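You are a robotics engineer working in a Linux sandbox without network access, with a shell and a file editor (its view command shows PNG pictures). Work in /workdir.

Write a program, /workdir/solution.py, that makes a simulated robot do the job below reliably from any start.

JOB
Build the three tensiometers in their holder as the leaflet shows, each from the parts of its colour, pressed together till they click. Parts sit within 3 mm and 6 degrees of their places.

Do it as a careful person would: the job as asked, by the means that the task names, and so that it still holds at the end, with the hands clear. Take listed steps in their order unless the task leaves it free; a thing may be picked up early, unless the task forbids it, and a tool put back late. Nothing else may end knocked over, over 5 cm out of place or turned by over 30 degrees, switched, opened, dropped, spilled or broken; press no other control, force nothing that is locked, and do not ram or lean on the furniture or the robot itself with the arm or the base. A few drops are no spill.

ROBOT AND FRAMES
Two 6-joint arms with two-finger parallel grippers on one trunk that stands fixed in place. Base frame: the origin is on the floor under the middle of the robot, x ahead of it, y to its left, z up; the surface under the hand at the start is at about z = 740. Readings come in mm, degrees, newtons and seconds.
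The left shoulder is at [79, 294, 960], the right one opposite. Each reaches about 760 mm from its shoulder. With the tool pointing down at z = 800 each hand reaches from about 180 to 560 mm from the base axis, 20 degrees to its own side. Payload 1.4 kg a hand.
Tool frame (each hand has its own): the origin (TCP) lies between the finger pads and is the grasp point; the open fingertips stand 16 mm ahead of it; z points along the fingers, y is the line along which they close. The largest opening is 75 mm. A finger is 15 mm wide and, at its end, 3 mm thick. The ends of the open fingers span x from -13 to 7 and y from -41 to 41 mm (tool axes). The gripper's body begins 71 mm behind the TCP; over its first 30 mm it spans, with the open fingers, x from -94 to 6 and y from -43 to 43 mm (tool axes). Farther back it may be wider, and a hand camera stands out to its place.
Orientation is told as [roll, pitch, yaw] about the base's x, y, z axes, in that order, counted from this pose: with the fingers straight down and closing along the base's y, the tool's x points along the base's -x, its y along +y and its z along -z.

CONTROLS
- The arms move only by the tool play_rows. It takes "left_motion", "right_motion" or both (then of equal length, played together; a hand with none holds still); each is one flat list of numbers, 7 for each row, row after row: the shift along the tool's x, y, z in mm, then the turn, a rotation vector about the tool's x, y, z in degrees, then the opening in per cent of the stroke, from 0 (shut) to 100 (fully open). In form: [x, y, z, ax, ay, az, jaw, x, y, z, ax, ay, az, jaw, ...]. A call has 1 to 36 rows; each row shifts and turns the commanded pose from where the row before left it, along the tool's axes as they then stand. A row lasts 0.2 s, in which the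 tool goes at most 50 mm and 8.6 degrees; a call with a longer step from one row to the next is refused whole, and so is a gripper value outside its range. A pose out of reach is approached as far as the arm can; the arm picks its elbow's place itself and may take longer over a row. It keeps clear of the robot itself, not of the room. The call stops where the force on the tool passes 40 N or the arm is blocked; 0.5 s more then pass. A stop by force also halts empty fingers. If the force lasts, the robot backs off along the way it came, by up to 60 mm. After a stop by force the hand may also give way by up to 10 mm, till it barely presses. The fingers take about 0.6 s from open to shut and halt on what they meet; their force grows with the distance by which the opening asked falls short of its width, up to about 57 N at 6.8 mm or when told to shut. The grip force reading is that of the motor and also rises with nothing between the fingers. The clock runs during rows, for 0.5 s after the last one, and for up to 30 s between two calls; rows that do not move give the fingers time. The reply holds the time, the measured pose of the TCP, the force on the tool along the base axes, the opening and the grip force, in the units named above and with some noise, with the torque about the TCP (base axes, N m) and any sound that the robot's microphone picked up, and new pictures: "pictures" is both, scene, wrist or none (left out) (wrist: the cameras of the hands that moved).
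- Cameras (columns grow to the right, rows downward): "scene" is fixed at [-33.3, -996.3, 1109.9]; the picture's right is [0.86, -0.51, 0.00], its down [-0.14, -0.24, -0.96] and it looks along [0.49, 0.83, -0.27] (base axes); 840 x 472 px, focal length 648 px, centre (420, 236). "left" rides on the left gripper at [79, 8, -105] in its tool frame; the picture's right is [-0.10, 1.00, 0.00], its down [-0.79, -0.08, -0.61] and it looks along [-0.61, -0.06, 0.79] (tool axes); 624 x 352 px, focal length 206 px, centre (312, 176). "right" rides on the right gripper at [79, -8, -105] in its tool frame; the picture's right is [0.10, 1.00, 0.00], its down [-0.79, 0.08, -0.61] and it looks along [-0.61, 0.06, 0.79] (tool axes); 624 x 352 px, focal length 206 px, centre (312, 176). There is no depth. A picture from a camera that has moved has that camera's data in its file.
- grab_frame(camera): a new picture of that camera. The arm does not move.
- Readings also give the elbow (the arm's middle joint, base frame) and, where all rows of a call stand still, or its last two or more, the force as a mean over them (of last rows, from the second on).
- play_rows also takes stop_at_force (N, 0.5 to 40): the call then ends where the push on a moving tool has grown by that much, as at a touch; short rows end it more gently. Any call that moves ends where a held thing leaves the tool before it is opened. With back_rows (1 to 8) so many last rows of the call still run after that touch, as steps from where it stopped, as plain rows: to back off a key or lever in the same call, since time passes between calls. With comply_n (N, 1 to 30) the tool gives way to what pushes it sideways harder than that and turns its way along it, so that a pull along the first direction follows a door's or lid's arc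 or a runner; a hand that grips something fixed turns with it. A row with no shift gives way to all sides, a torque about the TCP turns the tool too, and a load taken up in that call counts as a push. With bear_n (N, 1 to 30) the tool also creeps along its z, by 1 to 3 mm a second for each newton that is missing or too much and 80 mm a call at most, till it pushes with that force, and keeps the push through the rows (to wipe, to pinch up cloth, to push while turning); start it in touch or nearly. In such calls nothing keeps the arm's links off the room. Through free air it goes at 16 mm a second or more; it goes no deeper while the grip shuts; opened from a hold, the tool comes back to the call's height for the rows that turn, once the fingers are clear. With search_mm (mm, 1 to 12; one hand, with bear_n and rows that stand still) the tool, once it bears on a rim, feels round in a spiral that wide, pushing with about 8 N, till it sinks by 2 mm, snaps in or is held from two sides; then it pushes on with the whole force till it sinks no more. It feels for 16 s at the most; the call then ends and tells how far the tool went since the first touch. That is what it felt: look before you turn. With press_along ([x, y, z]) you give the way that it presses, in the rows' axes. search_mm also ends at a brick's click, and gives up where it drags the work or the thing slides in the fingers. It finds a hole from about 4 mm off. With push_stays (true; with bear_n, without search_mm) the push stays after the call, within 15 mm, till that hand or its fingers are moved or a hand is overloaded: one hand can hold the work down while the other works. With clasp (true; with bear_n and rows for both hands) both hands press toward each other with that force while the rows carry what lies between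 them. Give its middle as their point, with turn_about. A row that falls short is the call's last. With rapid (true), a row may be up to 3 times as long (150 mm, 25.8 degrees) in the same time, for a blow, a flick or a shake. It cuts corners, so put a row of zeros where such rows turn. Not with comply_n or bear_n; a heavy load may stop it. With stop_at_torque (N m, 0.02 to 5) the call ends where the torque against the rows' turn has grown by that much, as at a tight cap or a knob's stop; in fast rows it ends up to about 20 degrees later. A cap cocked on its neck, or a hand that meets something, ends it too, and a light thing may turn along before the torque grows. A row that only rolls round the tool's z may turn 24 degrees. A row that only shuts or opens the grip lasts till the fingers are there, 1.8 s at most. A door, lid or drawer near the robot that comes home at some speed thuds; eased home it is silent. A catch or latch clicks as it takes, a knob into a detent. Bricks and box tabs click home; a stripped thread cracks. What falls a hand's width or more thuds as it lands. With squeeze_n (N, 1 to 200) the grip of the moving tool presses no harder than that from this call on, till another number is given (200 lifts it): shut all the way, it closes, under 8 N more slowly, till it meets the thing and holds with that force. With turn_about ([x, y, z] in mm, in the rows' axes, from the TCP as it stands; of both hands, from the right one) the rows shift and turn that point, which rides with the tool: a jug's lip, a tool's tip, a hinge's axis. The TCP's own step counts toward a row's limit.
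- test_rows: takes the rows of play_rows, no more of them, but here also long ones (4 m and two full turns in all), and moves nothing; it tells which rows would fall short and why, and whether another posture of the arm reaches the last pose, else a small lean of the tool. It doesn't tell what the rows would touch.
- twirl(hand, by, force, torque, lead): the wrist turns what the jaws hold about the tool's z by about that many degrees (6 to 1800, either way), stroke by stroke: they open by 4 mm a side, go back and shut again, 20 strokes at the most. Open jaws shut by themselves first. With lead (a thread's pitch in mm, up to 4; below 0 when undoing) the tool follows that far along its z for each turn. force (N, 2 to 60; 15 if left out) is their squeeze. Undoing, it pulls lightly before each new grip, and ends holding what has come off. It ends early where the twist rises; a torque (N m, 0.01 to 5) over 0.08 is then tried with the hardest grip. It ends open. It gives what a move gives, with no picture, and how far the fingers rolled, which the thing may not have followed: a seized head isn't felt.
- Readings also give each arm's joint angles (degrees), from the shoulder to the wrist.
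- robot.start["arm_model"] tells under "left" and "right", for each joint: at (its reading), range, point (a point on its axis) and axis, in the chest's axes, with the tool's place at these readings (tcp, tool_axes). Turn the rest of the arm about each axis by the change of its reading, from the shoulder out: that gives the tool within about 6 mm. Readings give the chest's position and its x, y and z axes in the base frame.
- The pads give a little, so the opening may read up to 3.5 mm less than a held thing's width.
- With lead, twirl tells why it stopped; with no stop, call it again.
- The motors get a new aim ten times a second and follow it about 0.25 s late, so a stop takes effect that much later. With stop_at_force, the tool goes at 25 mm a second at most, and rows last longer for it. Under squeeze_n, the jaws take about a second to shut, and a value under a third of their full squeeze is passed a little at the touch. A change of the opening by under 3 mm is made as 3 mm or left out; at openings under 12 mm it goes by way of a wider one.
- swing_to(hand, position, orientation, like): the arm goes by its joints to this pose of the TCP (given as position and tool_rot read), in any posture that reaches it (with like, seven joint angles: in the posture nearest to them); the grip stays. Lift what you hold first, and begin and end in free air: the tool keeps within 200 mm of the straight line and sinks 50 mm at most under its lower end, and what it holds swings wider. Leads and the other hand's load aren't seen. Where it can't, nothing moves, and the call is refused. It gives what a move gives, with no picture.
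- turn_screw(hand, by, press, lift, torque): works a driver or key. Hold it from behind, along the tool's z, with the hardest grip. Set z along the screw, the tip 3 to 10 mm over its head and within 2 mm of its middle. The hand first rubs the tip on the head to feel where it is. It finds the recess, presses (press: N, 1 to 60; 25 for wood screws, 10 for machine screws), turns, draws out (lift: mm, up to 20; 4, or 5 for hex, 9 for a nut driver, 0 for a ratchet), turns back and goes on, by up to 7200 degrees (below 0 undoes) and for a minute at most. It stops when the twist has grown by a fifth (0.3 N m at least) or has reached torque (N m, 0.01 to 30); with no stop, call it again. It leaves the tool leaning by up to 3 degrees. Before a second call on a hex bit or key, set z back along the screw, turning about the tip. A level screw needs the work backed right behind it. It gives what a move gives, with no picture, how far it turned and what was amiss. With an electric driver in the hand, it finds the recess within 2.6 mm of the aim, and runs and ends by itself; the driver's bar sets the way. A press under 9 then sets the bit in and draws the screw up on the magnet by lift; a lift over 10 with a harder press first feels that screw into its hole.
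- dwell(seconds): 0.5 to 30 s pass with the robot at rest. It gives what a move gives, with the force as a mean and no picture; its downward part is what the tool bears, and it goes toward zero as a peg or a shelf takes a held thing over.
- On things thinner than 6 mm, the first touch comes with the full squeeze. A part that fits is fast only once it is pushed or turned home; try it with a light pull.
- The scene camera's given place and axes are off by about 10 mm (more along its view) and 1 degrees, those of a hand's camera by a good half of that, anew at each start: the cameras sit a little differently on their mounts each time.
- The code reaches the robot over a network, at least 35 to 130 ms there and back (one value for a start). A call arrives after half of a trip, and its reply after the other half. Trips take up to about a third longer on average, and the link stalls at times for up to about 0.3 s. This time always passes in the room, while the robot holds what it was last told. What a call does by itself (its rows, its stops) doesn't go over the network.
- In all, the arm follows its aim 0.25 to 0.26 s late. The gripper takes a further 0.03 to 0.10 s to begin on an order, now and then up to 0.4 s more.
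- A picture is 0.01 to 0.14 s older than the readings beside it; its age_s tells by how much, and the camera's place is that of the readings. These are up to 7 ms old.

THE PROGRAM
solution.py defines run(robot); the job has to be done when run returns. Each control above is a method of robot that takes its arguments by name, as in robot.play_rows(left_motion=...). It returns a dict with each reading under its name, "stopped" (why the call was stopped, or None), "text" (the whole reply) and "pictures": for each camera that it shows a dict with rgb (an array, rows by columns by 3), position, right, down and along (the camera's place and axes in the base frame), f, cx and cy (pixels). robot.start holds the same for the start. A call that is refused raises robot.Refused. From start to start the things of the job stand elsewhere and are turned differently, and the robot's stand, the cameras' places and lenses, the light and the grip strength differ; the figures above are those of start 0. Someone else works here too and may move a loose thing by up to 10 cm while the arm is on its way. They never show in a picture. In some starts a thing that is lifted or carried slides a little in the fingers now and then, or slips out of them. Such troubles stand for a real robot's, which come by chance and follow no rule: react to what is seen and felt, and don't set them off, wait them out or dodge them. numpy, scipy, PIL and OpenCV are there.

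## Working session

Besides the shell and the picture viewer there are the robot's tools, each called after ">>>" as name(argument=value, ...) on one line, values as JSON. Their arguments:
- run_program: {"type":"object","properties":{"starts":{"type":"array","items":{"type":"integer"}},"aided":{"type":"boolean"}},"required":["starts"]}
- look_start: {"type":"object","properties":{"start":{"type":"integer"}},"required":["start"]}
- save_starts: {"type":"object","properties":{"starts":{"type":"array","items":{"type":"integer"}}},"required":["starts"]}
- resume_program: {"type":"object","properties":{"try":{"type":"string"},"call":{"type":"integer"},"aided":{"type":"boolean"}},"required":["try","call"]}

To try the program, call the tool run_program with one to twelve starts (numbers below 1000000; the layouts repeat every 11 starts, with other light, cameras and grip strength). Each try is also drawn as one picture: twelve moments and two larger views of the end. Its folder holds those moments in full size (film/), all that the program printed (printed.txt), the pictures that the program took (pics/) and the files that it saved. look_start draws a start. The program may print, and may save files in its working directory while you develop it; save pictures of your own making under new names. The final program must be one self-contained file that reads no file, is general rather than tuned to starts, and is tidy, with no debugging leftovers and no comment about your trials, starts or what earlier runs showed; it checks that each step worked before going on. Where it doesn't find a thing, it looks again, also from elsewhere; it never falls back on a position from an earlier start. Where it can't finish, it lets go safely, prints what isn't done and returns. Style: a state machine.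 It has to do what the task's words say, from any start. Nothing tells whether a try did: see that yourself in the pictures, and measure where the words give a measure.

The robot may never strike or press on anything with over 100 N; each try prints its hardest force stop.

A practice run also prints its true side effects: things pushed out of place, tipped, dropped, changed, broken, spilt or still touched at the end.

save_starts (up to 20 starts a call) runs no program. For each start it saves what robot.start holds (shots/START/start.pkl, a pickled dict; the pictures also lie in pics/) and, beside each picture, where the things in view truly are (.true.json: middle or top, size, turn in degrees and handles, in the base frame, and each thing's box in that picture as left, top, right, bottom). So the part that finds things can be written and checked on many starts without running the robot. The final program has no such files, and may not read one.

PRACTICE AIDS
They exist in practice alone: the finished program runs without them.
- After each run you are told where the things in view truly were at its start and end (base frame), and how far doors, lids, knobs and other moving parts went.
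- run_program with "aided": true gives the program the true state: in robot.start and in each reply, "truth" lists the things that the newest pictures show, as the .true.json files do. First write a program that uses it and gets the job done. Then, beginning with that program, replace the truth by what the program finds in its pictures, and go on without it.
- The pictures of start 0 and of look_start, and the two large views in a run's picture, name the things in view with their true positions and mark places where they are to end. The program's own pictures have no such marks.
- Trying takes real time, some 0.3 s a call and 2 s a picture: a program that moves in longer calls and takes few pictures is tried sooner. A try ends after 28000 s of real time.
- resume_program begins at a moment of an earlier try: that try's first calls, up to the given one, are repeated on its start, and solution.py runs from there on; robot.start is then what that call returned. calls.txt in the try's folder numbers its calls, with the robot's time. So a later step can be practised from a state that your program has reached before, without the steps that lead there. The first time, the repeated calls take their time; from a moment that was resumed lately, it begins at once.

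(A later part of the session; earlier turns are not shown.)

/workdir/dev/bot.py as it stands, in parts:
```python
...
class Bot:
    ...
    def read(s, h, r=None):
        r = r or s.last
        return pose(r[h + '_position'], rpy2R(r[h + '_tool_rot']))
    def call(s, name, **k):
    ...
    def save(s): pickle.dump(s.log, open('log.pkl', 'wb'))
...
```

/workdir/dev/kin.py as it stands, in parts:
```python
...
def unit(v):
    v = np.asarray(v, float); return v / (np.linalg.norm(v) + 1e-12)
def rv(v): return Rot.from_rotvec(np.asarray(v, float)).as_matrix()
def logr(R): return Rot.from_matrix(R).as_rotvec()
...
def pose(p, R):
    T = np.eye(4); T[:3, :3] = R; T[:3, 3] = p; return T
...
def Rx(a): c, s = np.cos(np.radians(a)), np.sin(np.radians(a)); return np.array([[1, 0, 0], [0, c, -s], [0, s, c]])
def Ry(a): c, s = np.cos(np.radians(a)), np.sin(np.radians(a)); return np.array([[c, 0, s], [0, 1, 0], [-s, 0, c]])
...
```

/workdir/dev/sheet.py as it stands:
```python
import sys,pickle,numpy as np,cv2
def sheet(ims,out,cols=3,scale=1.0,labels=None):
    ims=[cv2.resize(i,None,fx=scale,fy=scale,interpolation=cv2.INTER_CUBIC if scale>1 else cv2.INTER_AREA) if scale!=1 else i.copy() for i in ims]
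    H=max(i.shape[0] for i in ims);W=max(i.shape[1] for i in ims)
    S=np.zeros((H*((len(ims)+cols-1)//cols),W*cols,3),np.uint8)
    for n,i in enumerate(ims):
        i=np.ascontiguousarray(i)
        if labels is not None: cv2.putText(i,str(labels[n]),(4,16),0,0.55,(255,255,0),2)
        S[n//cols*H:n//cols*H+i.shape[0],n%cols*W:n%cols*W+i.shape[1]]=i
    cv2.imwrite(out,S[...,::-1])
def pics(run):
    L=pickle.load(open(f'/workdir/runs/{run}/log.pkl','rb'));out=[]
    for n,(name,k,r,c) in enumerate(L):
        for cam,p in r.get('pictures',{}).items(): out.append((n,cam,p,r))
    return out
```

View /workdir/v/a.png

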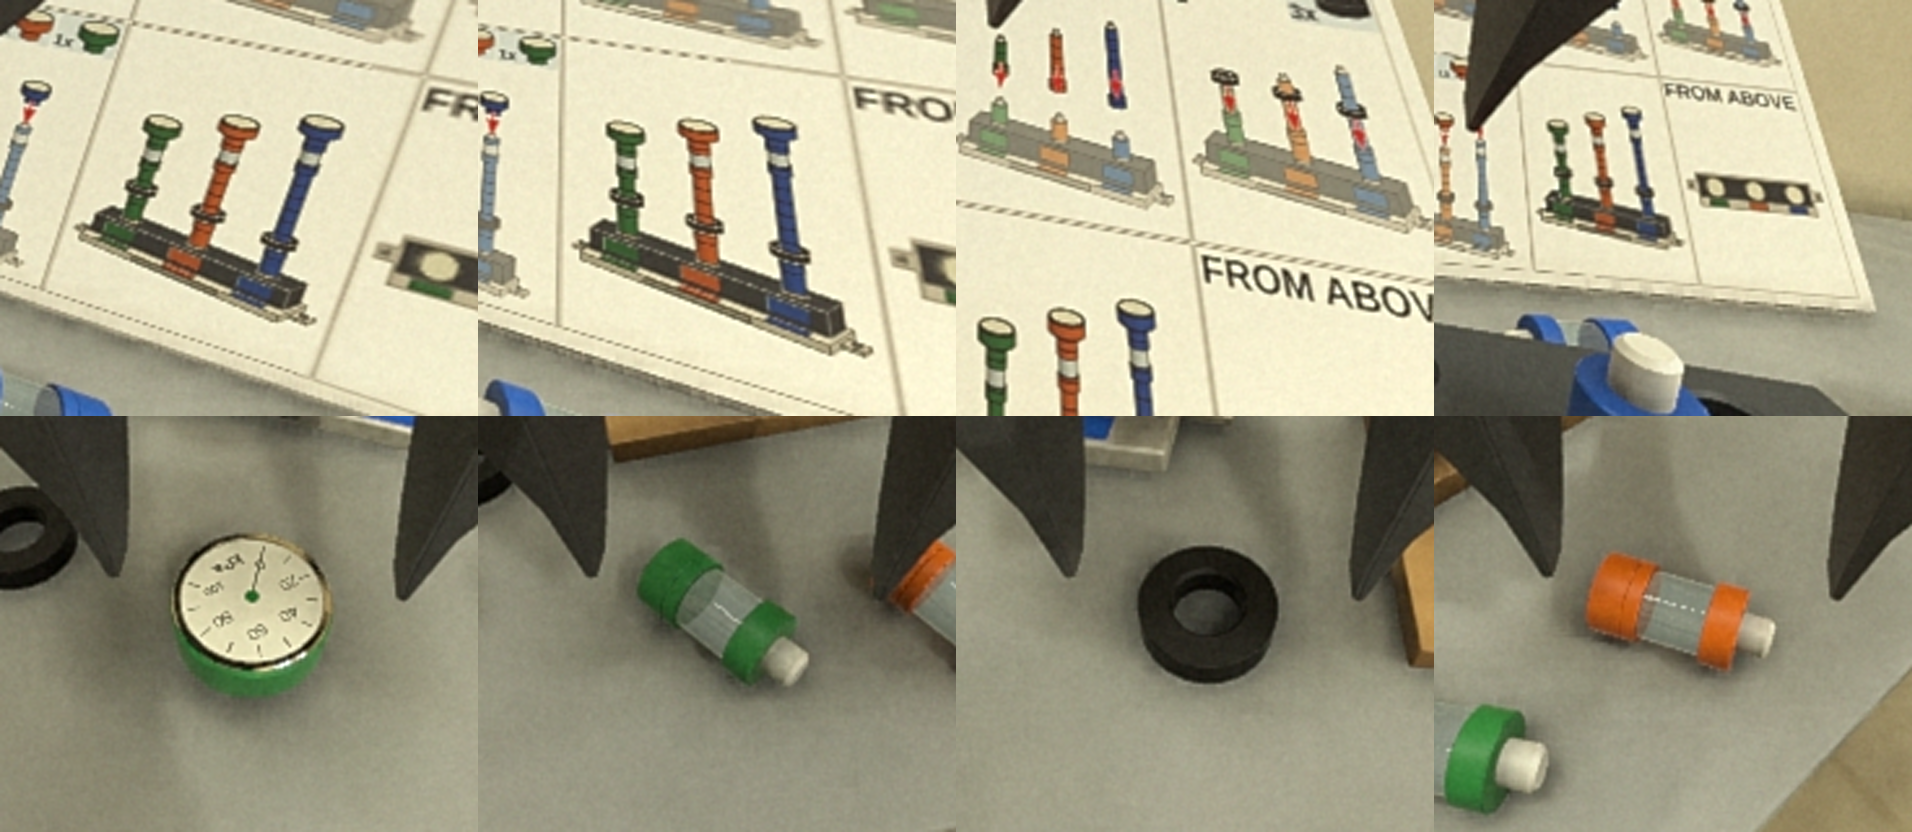

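View /workdir/v/b.png

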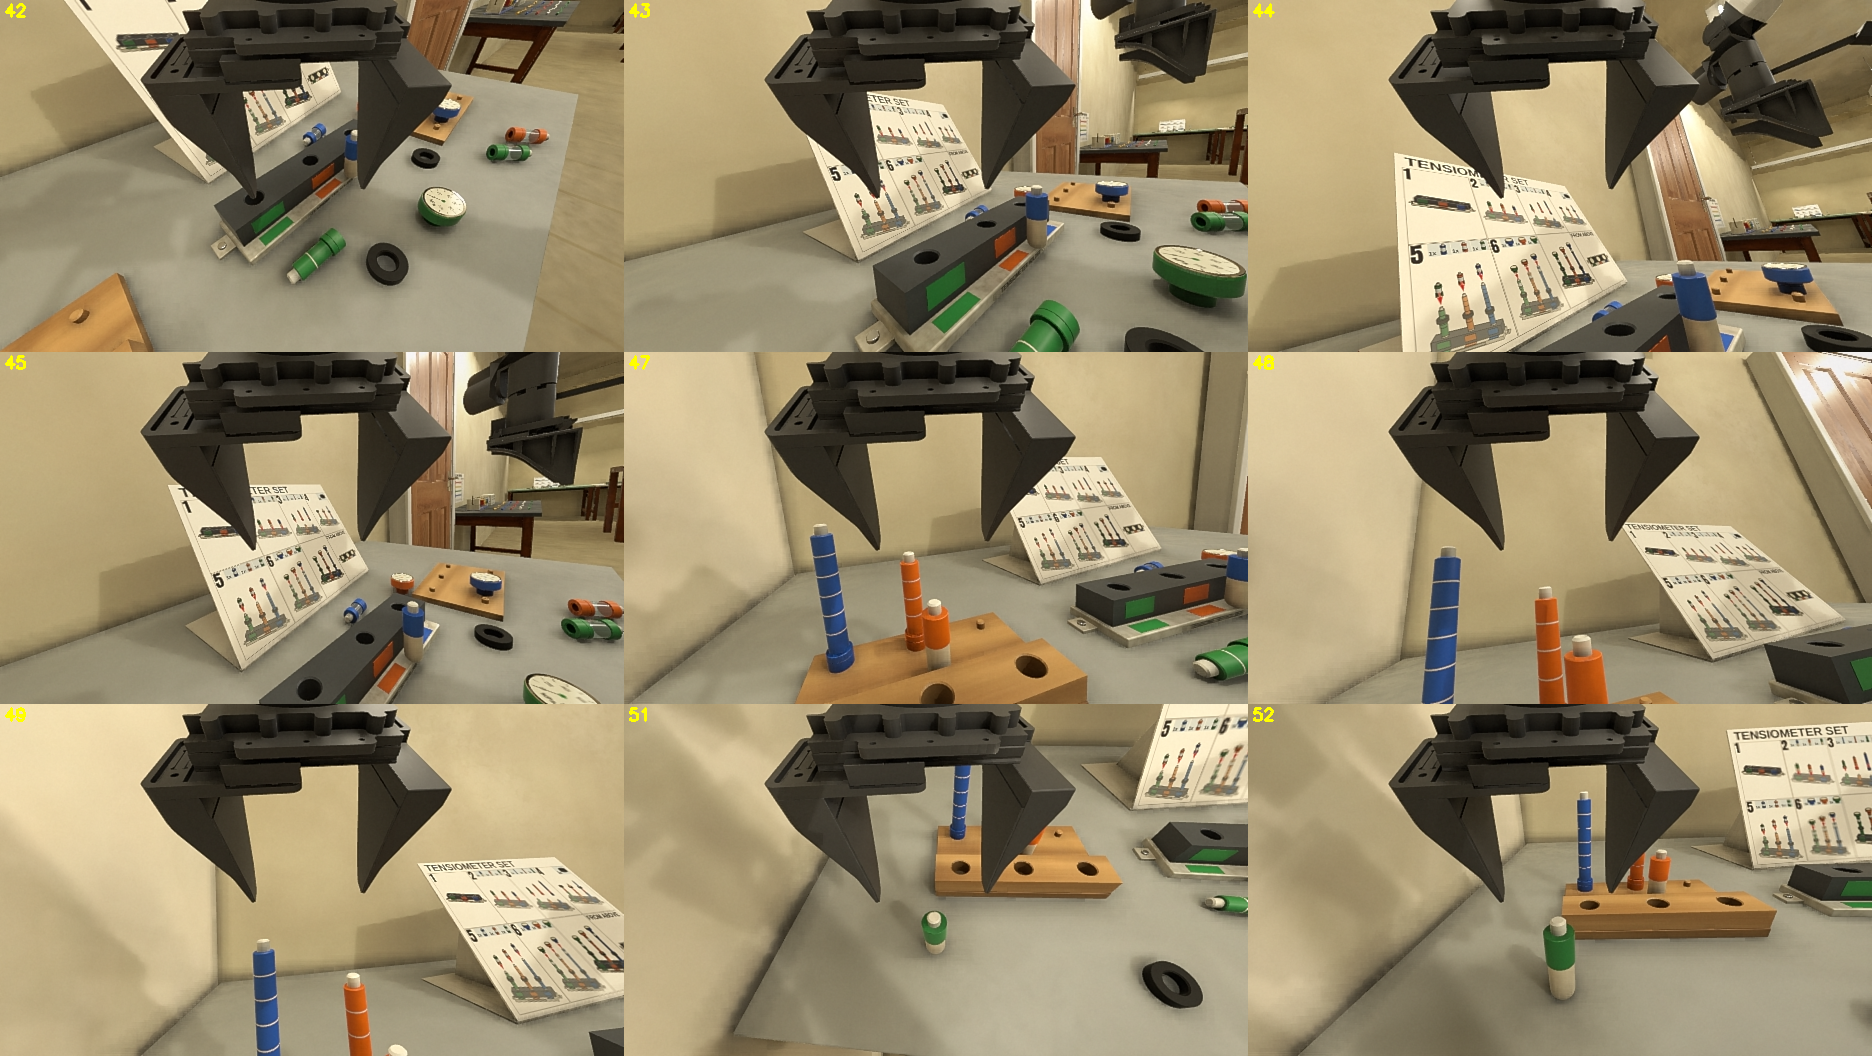

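```bash
cd /workdir/dev
python3 - <<'E'
from sheet import *
from kin import *
import cv2,time
print(cv2.__version__)
P=pics('005_start3')
for h in ('left','right'):
    A=np.array([p[2]['rgb'] for p in P if p[1]==h]).astype(np.float32)
    m=(np.percentile(A.mean(3),85,axis=0)<105)
    n,lab,st,_=cv2.connectedComponentsWithStats(m.astype(np.uint8)); m=lab==1+np.argmax(st[1:,4])
    np.save(f'mask_{h}.npy',m)
sift=cv2.SIFT_create(3000,contrastThreshold=0.02,enable_precise_upscale=True)
F=[]
P=[p for p in P if p[1]!='scene']
for n,cam,p,r in P:
    m=~cv2.dilate(np.load(f'mask_{cam}.npy').astype(np.uint8),np.ones((9,9))).astype(bool)
    k,d=sift.detectAndCompute(cv2.cvtColor(p['rgb'],cv2.COLOR_RGB2GRAY),m.astype(np.uint8))
    F.append((np.array([x.pt for x in k]),d,np.array([x.size for x in k])))
print([len(f[0]) for f in F])
pickle.dump(F,open('/tmp/F.pkl','wb'))
im=P[22][2]['rgb'][::-1,::-1]
np.set_printoptions(linewidth=200)
print(im[222,278:294].T)
print(P[29][2]['rgb'][::-1,::-1][200,278:294].T)
cv2.imwrite('../v/a.png',cv2.resize(np.hstack([P[29][2]['rgb'][::-1,::-1][170:240,270:360,::-1],P[28][2]['rgb'][::-1,::-1][170:240,270:360,::-1]]),None,fx=9,fy=9,interpolation=cv2.INTER_NEAREST))
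E
```

```text
4.12.0
[567, 453, 505, 603, 987, 577, 755, 853, 438, 1014, 1002, 908, 702, 865, 637, 440, 568, 675, 483, 491, 684, 516, 480, 573, 563, 499, 493, 667, 602, 484, 358, 596, 715, 719, 497, 590, 518, 345, 533, 433, 212, 410, 681, 707, 635, 435, 435, 398, 352, 518, 335, 475, 468]
[[103 104 103 102 103 103  99 101  99 100 104  89  72  67  63  53]
 [101 103 101 100 100 101  96  96  94  99 105  98  88  91  93  92]
 [ 83  84  83  83  85  85  80  82  82  84  86  74  58  55  55  48]]
[[114 138 174 185 188 186 191 193 196 197 196 199 202 206 197 186]
 [ 88  82  92  91  92  88  93  93  95  94  94  97 100 102  95  84]
 [ 66  49  41  29  25  21  26  27  28  26  24  28  34  39  29  20]]
```

View /workdir/v/a.png

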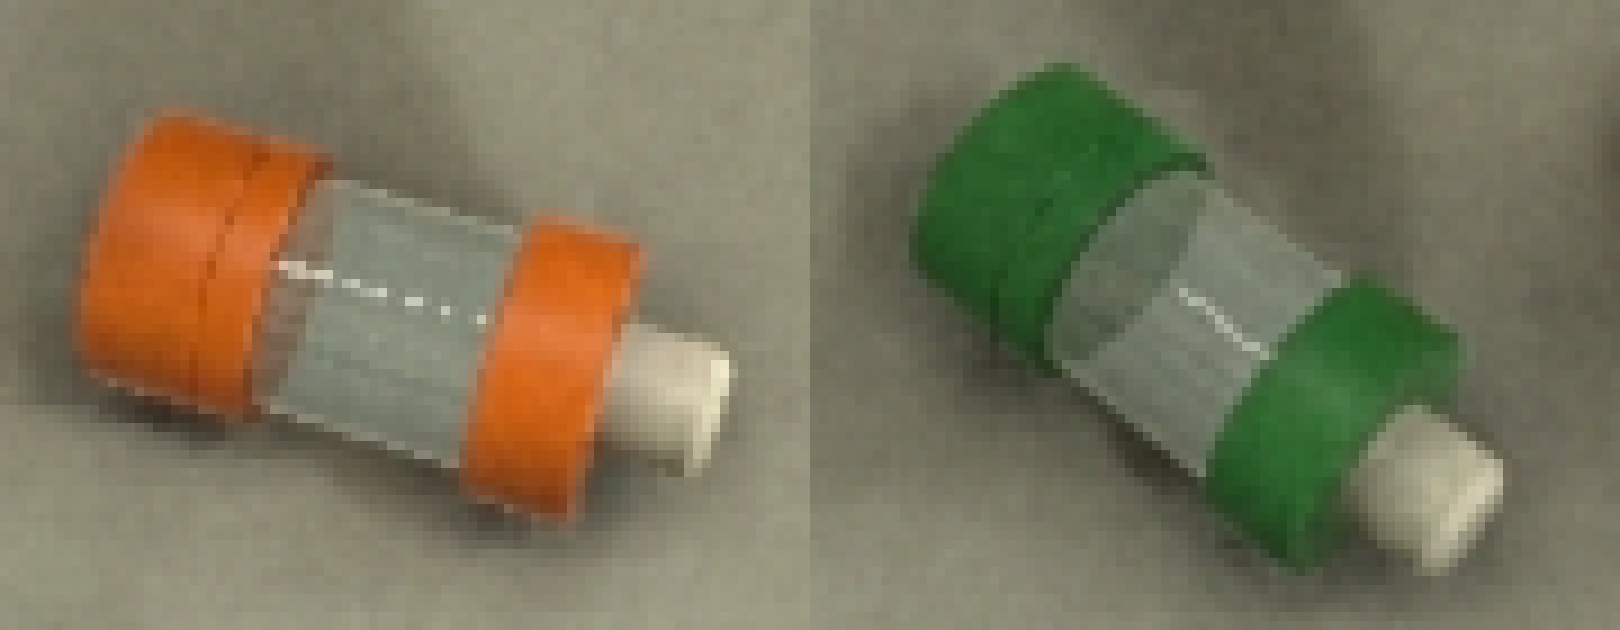

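```bash
cd /workdir/dev; cat > vis.py <<'E'
import numpy as np, cv2
from kin import *
NONE, GREEN, ORANGE, BLUE, BLACK, WHITE, GLASS, OTHER = range(8)
COLOURS = (GREEN, ORANGE, BLUE)
SHAFT_LENGTH = {GREEN: 70.0, ORANGE: 110.0, BLUE: 150.0}
DIM = dict(cup_z=36., cup_r=12., cup_top=66., foot=14., foot_r=13., shaft_r=10., t1=16., t2=36., t3=46., tube_r=13., glass_r=11.5, stem=16., stem_r=12., body=31., body_r=24., ring_r=21., ring_in=11., ring_h=12., spig=6., cut=10.)
def profile(kind, c, D=DIM):
    if kind == 'cup': return [(0, D['cup_z'], 11, WHITE), (D['cup_z'], D['cup_top'], D['cup_r'], c), (D['cup_top'], 76, D['spig'], WHITE)]
    if kind == 'shaft':
        n = SHAFT_LENGTH[c]
        return [(0, D['foot'], D['foot_r'], c), (D['foot'], n - D['cut'], D['shaft_r'], c), (n - D['cut'], n, D['spig'], WHITE)]
    if kind == 'tube': return [(0, D['t1'], D['tube_r'], c), (D['t1'], D['t2'], D['glass_r'], GLASS), (D['t2'], D['t3'], D['tube_r'], c), (D['t3'], 56, D['spig'], WHITE)]
    if kind == 'gauge': return [(0, D['stem'], D['stem_r'], c), (D['stem'], D['body'], D['body_r'], c), (D['body'], 34, 23.5, WHITE)]
    return [(0, D['ring_h'], D['ring_r'], BLACK)]
class Part:
    def __init__(s, kind, colour, T):
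        s.kind, s.colour, s.T = kind, colour, T; s.shape()
    def shape(s):
        s.seg = np.array(profile(s.kind, s.colour), float); s.length = s.seg[-1, 1]
        s.bore = {'collar': DIM['ring_in'], 'cup': 0.0}.get(s.kind, 6.5)
    def cast(s, origin, rays):
        R = s.T[:3, :3]; o = (origin - s.T[:3, 3]) @ R; d = rays @ R
        a = d[:, 0] ** 2 + d[:, 1] ** 2 + 1e-12; mid = -(d[:, :2] @ o[:2]) / a
        miss = o[0] ** 2 + o[1] ** 2 - mid * mid * a
        gap = s.seg[:, 2] ** 2 - miss[:, None]
        half = np.sqrt(np.maximum(gap, 0) / a[:, None])
        dz = np.where(np.abs(d[:, 2]) < 1e-9, 1e-9, d[:, 2])[:, None]
        ta, tb = (s.seg[:, 0] - o[2]) / dz, (s.seg[:, 1] - o[2]) / dz
        t0, t1 = np.minimum(ta, tb), np.maximum(ta, tb)
        near = np.maximum(t0, mid[:, None] - half); far = np.minimum(t1, mid[:, None] + half)
        near = np.where((gap > 0) & (near < far) & (near > 0), near, np.inf)
        k = near.argmin(1); i = np.arange(len(d)); t = near[i, k]
        cls = np.where(np.isfinite(t), s.seg[k, 3], NONE).astype(int)
        if s.bore:
            h = np.sqrt(np.maximum(s.bore ** 2 - miss, 0) / a)
            inside = (k == 0) & (t == t0[:, 0]) & (np.abs(t0[:, 0] - mid) < h)
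            if s.kind == 'collar':
                through = inside & (mid + h > t1[:, 0])
                t = np.where(through, np.inf, np.where(inside, mid + h, t)); cls[through] = NONE
            else: cls[inside & (d[:, 2] > 0)] = OTHER
        return t, cls
    def outline(s, origin, step):
        o = (origin - s.T[:3, 3]) @ s.T[:3, :3]; rho = np.hypot(o[0], o[1]); phi = np.arctan2(o[1], o[0])
        X, D, tag = [], [], []
        for k, (z0, z1, r, c) in enumerate(s.seg):
            if c == s.colour and rho > r * 1.05:
                z = np.linspace(z0 + 1.2, z1 - 1.2, int(np.clip((z1 - z0) / step, 2, 30)))
                for a in (phi + np.arccos(r / rho), phi - np.arccos(r / rho)):
                    X.append(np.c_[np.full_like(z, r * np.cos(a)), np.full_like(z, r * np.sin(a)), z]); D.append(np.tile([0, 0, 1.0], (len(z), 1))); tag += [k * 10] * len(z)
            rims = [(z0, r), (z1, r)] + ([(z0, s.bore), (z1, s.bore)] if s.kind == 'collar' else [])
            for j, (z, rr) in enumerate(rims):
                if c != s.colour and not (0 <= k + 2 * j - 1 < len(s.seg) and s.seg[k + 2 * j - 1, 2] > r): continue
                a = phi + np.linspace(0, 2 * np.pi, int(np.clip(2 * np.pi * rr / step, 12, 64)), endpoint=False)
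                X.append(np.c_[rr * np.cos(a), rr * np.sin(a), np.full_like(a, z)]); D.append(np.c_[-np.sin(a), np.cos(a), 0 * a]); tag += [k * 10 + 1 + j] * len(a)
        return np.vstack(X), np.vstack(D), np.array(tag)
def ramp(x, a, b): return np.clip((x - a) / (b - a), 0, 1)
class View:
    def __init__(s, pic, mask=None):
        s.rgb = pic['rgb'].astype(np.float32); s.f = pic['f']; s.c = np.array([pic['cx'], pic['cy']]) - 0.5
        u, _, vt = np.linalg.svd(np.c_[pic['right'], pic['down'], pic['along']])
        s.T = pose(pic['position'], u @ vt); s.T0 = s.T.copy(); s.h, s.w = s.rgb.shape[:2]
        s.mask = np.zeros((s.h, s.w), bool) if mask is None else mask
        s.classify(np.array([1.0, 1.0, 0.87]), 130.)
    def classify(s, white, level):
        r, g, b = np.moveaxis(s.rgb / white.astype(np.float32), 2, 0); top = np.maximum(np.maximum(r, g), b)
        s.maps = {GREEN: ramp((g - np.maximum(r, b)) / (top + 20), 0.08, 0.26), BLUE: ramp((b - np.maximum(r, g)) / (top + 20), 0.12, 0.36),
                  ORANGE: ramp((r - g) / (top + 20), 0.30, 0.42), BLACK: ramp(top / level, 0.55, 0.35)}
    def project(s, X):
        P = (X - s.T[:3, 3]) @ s.T[:3, :3]
        return s.c + s.f * P[..., :2] / np.maximum(P[..., 2:], 1e-3), P
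    def rays(s, uv): return np.c_[(uv - s.c) / s.f, np.ones(len(uv))] @ s.T[:3, :3].T
    def sample(s, img, uv):
        return cv2.remap(img, uv[..., 0].astype(np.float32), uv[..., 1].astype(np.float32), cv2.INTER_LINEAR, borderMode=cv2.BORDER_REPLICATE)
    def free(s, uv, pad=3):
        ok = (uv[:, 0] > pad) & (uv[:, 1] > pad) & (uv[:, 0] < s.w - 1 - pad) & (uv[:, 1] < s.h - 1 - pad)
        i = np.rint(uv[ok]).astype(int); ok[ok] = ~s.mask[i[:, 1], i[:, 0]]
        return ok
def cast_all(bodies, origin, rays):
    t = np.full(len(rays), np.inf); cls = np.zeros(len(rays), int)
    for b in bodies:
        tb, cb = b.cast(origin, rays); m = tb < t; t[m] = tb[m]; cls[m] = cb[m]
    return t, cls
def edges(view, body, others, reach):
    eye = view.T[:3, 3]; R = body.T[:3, :3]
    centre, P = view.project(body.T[:3, 3] + R[:, 2] * body.length / 2)
    if P[2] < 25: return None
    X, D, tag = body.outline(eye, 2.5 * P[2] / view.f)
    W = X @ R.T + body.T[:3, 3]; uv, P = view.project(W)
    ok = view.free(uv) & (P[:, 2] > 25)
    if ok.sum() < 4: return None
    X, D, W, uv, P, tag = X[ok], D[ok], W[ok], uv[ok], P[ok], tag[ok]
    tan = view.project(W + 0.2 * D @ R.T)[0] - uv
    n = np.c_[-tan[:, 1], tan[:, 0]] / (np.linalg.norm(tan, axis=1)[:, None] + 1e-9)
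    t, cls = cast_all([body] + list(others), eye, view.rays(np.vstack([uv, uv - 0.3 * n, uv + 0.3 * n, uv - 2 * n, uv + 2 * n])))
    t = t.reshape(5, -1); cls = cls.reshape(5, -1); c = body.colour
    inner = cls == c
    ok = (np.maximum(t[1], t[2]) > P[:, 2] - 2.5) & (t[0] > P[:, 2] - 4) & (inner[1] != inner[2]) & (inner[1] == inner[3]) & (inner[2] == inner[4])
    if ok.sum() < 4: return None
    n[inner[2]] *= -1
    X, uv, n, tag = X[ok], uv[ok], n[ok], tag[ok]; expected = len(X)
    d = np.arange(-reach - 2.5, reach + 2.6, 0.5)
    m = view.sample(view.maps[c], uv[:, None] + d[:, None] * n[:, None])
    cs = np.cumsum(np.c_[np.zeros(len(m)), m], 1); j = np.arange(5, len(d) - 5)
    gain = (cs[:, j] - cs[:, j - 5] - cs[:, j + 6] + cs[:, j + 1]) / 5
    k = (gain - 0.15 * (d[j] / reach) ** 2).argmax(1); i = np.arange(len(m)); off = d[j][k]; ok = gain[i, k] > 0.35
    e = np.arange(-2.5, 2.6, 0.5)
    for _ in range(2):
        p = view.sample(view.rgb, uv[:, None] + (off[:, None] + e)[..., None] * n[:, None])
        a, b = p[:, :2].mean(1), p[:, -2:].mean(1); ab = a - b; con = (ab * ab).sum(1) + 1e-6
        alpha = ((p - b[:, None]) * ab[:, None]).sum(2) / con[:, None]
        off = off + np.clip(0.5 * (alpha[:, 2:-2] - 0.5).sum(1), -1.2, 1.2)
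    ok &= (con > 15 ** 2) & view.free(uv + off[:, None] * n)
    if ok.sum() < 4: return None
    return dict(X=X[ok], uv=(uv + off[:, None] * n)[ok], n=n[ok], off=off[ok], tag=tag[ok], expected=expected)
def residual(view, body, e):
    W = e['X'] @ body.T[:3, :3].T + body.T[:3, 3]; uv, P = view.project(W); n = e['n']
    g = np.c_[n, -(n * P[:, :2]).sum(1) / P[:, 2]] * (view.f / P[:, 2:]) @ view.T[:3, :3].T
    return ((uv - e['uv']) * n).sum(1), g, W
def nudge(T, d, about=None):
    R = rv(np.radians(d[3:])); c = T[:3, 3] if about is None else about
    return pose(c + R @ (T[:3, 3] - c) + d[:3], R @ T[:3, :3])
def jac(g, W, c): return np.c_[g, np.cross(W - c, g) * (np.pi / 180)]
def upright(p, axis):
    a = unit(axis); x = unit(np.cross([0, 1, 0] if abs(a[1]) < 0.9 else [1, 0, 0], a))
    return pose(p, np.c_[x, np.cross(a, x), a])
def draw(view, bodies, scale=2, E=()):
    im = cv2.resize(view.rgb.astype(np.uint8), None, fx=scale, fy=scale, interpolation=cv2.INTER_CUBIC)
    for b in bodies:
        e = edges(view, b, [x for x in bodies if x is not b], 3)
        if e is None: continue
        for u in view.project(e['X'] @ b.T[:3, :3].T + b.T[:3, 3])[0]:
            x, y = np.rint((u + 0.5) * scale - 0.5).astype(int); im[y:y + 1 + scale // 4, x:x + 1 + scale // 4] = (255, 0, 255)
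    return im
E
cat > cal1.py <<'E'
from sheet import *
from vis import *
np.set_printoptions(precision=2,suppress=True,linewidth=170)
P=[p for p in pics('005_start3') if p[1]!='scene']
def mk(kind,c,cen,axis=(0,0,1)):
    p=Part(kind,c,np.eye(4)); a=unit(axis); p.T=upright(np.array(cen,float)-a*p.length/2,a); p.T0=p.T.copy(); return p
def ax(yaw,tilt): return [np.cos(np.radians(yaw))*np.sin(np.radians(tilt)),np.sin(np.radians(yaw))*np.sin(np.radians(tilt)),np.cos(np.radians(tilt))]
B=[mk('cup',GREEN,[345,353,778]),mk('cup',BLUE,[473,-153,790]),mk('cup',ORANGE,[484,236,790]),
   mk('collar',BLACK,[324,111,746]),mk('collar',BLACK,[364,-73,746]),mk('collar',BLACK,[410,-274,746]),
   mk('shaft',GREEN,[423,-23,751],ax(90,94)),mk('shaft',BLUE,[531,333,827]),mk('shaft',ORANGE,[536,251,807]),
   mk('tube',ORANGE,[302,-442,753],ax(-150,90)),mk('tube',GREEN,[314,-366,753],ax(-142,90)),mk('tube',BLUE,[593,-193,753],ax(101,90)),
   mk('gauge',GREEN,[352,-170,757]),mk('gauge',BLUE,[437,-406,769]),mk('gauge',ORANGE,[572,-344,757])]
V=[]
for n,cam,p,r in P:
    v=View(p,cv2.dilate(np.load(f'mask_{cam}.npy').astype(np.uint8),np.ones((7,7)))>0); v.cam=cam; v.r=r; v.n=n; V.append(v)
def fitview(v,reaches,sig):
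    T0=v.T.copy()
    for reach in reaches:
        E=[(b,edges(v,b,[],reach)) for b in B]; E=[x for x in E if x[1]]
        if not E: return 0,0
        for it in range(3):
            H=np.diag(1/sig**2); d0=np.r_[v.T[:3,3]-T0[:3,3],np.degrees(logr(v.T[:3,:3]@T0[:3,:3].T))]; G=H@d0
            for b,e in E:
                r,g,W=residual(v,b,e); J=-jac(g,W,v.T[:3,3]); s=max(.4,reach/3); w=1/(1+(r/s)**2)/s**2
                H=H+J.T@(J*w[:,None]); G=G+J.T@(r*w)
            v.T=nudge(v.T,-np.linalg.solve(H,G))
    r=np.concatenate([residual(v,b,e)[0] for b,e in E]); return (np.abs(r)<0.7).sum(),len(r)
if __name__=='__main__':
  for i,v in enumerate(V):
    best=None
    for a in (-3,0,3):
      for b_ in (-3,0,3):
        v.T=v.T0@pose([0,0,0],Rx(a)@Ry(b_)); k=fitview(v,(12,8,5,3,2),np.array([2,2,2,2,2,2.]))
        if best is None or k[0]>best[0][0]: best=(k,v.T.copy())
    v.T=best[1]; k=fitview(v,(3,2,2),np.array([8,8,8,3,3,3.]))
    print(i,v.cam,k,v.T[:3,3]-v.T0[:3,3],np.degrees(logr(v.T[:3,:3]@v.T0[:3,:3].T)))
  pickle.dump([v.T for v in V],open('/tmp/VT.pkl','wb'))
  sheet([draw(V[i],B)[::-1,::-1] for i in (20,24,42,46)],'../v/a.png',2,0.8)
E
time python3 cal1.py
```

```text
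0 right (np.int64(315), 482) [-2.13 -1.41  1.36] [-0.48  0.41  3.23]
1 left (np.int64(319), 447) [-5.67 -5.38  1.81] [ 1.66 -0.11  0.65]
2 right (np.int64(342), 503) [-3.79  0.12  0.64] [-0.67 -0.35  3.35]
3 right (np.int64(332), 443) [-3.15 -2.73  0.69] [-0.68 -0.57  3.12]
4 right (np.int64(267), 368) [-3.49  4.01  0.54] [-0.86 -0.1   3.43]
5 right (np.int64(384), 563) [-3.31 -1.83  0.78] [-0.53 -0.31  3.14]
6 right (np.int64(397), 542) [-0.96  0.31  2.06] [-0.67 -0.4   3.43]
7 right (np.int64(213), 278) [1.41 0.8  5.68] [-1.36 -0.39  3.11]
8 right (np.int64(207), 266) [3.3  1.39 5.45] [-1.22 -0.68  3.2 ]
9 right (np.int64(335), 516) [-3.02  0.28  2.01] [-1.19 -0.68  3.24]
10 right (np.int64(247), 338) [-3.29  0.84  3.84] [-1.97 -0.53  2.79]
11 right (np.int64(217), 267) [-2.9  -2.11  0.47] [-2.6  -1.01  1.89]
12 right (np.int64(155), 228) [-5.06 -0.37 -0.27] [-2.43 -0.62  1.87]
13 right (np.int64(165), 268) [-2.76 -1.23  4.7 ] [-3.   -1.94  1.84]
14 right (np.int64(183), 218) [-2.9  -6.81  1.95] [-3.26 -1.13  0.73]
15 right (np.int64(33), 40) [-4.33 -3.56 -0.71] [-3.18 -1.73 -0.34]
16 right (0, 0) [0. 0. 0.] [ 1.46 -2.93 -2.7 ]
17 right (0, 0) [0. 0. 0.] [ 0.71 -3.13 -2.77]
18 right (0, 0) [0. 0. 0.] [ 0.94 -3.08 -2.76]
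19 right (0, 0) [0. 0. 0.] [ 0.97 -3.08 -2.75]
20 right (np.int64(457), 608) [-2.39  0.04  1.26] [-0.64 -0.39  3.33]
21 right (np.int64(302), 547) [-0.73 -0.08  2.03] [-0.67 -0.1   3.48]
22 right (np.int64(246), 506) [-0.62 -0.09  2.6 ] [-0.72 -0.12  3.37]
23 right (np.int64(287), 614) [-3.54 -1.58 -0.42] [-1.81 -0.85  2.46]
24 right (np.int64(372), 611) [-2.76 -0.21  0.94] [-0.55 -0.7   3.45]
25 right (np.int64(264), 479) [-4.26 -2.73  0.2 ] [-0.03 -0.83  3.48]
26 right (np.int64(245), 459) [-4.68 -2.3  -0.59] [-0.05 -1.2   3.45]
27 right (np.int64(270), 493) [-3.21  1.08  1.88] [-0.67  0.15  3.27]
28 right (np.int64(256), 416) [-3.4   1.06  3.15] [-0.55  0.3   3.31]
29 right (np.int64(316), 449) [-1.5   0.59  3.92] [0.47 1.32 3.27]
30 right (np.int64(187), 301) [-1.09 -0.71  5.8 ] [-0.86  0.73  3.11]
31 right (np.int64(304), 484) [-2.03 -2.03  1.13] [-0.32  0.34  3.26]
32 right (np.int64(112), 137) [-13.79   2.93  -2.44] [-2.89 -2.17  2.04]
33 right (np.int64(65), 65) [-8.32  2.38  4.7 ] [-3.42  0.96  0.64]
34 right (np.int64(183), 285) [2.66 0.37 4.47] [-1.18  0.79  3.17]
35 right (np.int64(288), 425) [ 0.13 -0.76  2.24] [-0.4   0.85  3.47]
36 left (np.int64(346), 496) [-5.26 -6.83  2.61] [1.68 0.13 0.52]
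37 left (np.int64(333), 422) [-3.37 -0.11  5.34] [1.66 0.63 0.7 ]
38 left (np.int64(240), 318) [-2.73 -7.12  0.02] [1.51 0.15 0.48]
39 left (np.int64(413), 569) [-6.27 -1.41  2.29] [ 1.82 -0.55  0.77]
40 left (np.int64(206), 382) [-2.1   4.72  5.95] [ 2.72 -1.53  0.73]
41 left (np.int64(270), 400) [-8.4   0.4   0.74] [ 1.96 -0.64  0.6 ]
42 left (np.int64(169), 405) [-6.83  1.6  -2.9 ] [1.58 0.61 1.12]
43 left (np.int64(91), 170) [-7.51  3.49 -5.8 ] [1.37 0.43 1.4 ]
44 left (np.int64(196), 316) [-6.3  -0.05 -3.07] [1.49 0.72 1.02]
45 left (np.int64(319), 500) [-6.28 -3.86  1.59] [1.36 0.53 1.08]
46 left (np.int64(215), 339) [-9.92 -6.1  -2.75] [0.88 0.26 1.39]
47 left (np.int64(186), 200) [-7.75 -2.45 -5.74] [-0.36  0.58  0.44]
48 left (np.int64(95), 112) [-8.57 -5.24 -5.51] [-0.03  0.27  0.77]
49 left (np.int64(361), 491) [-4.5  -5.99  3.74] [1.43 0.45 0.53]
50 left (np.int64(173), 223) [-3.15 -6.87  4.73] [1.23 0.97 0.77]
51 left (np.int64(184), 233) [-9.26 -8.24  2.42] [0.48 0.99 1.53]
52 left (np.int64(346), 482) [-5.25 -5.41  2.33] [ 1.7  -0.01  0.55]
real	0m26.626s
user	0m26.168s
sys	0m0.460s
```

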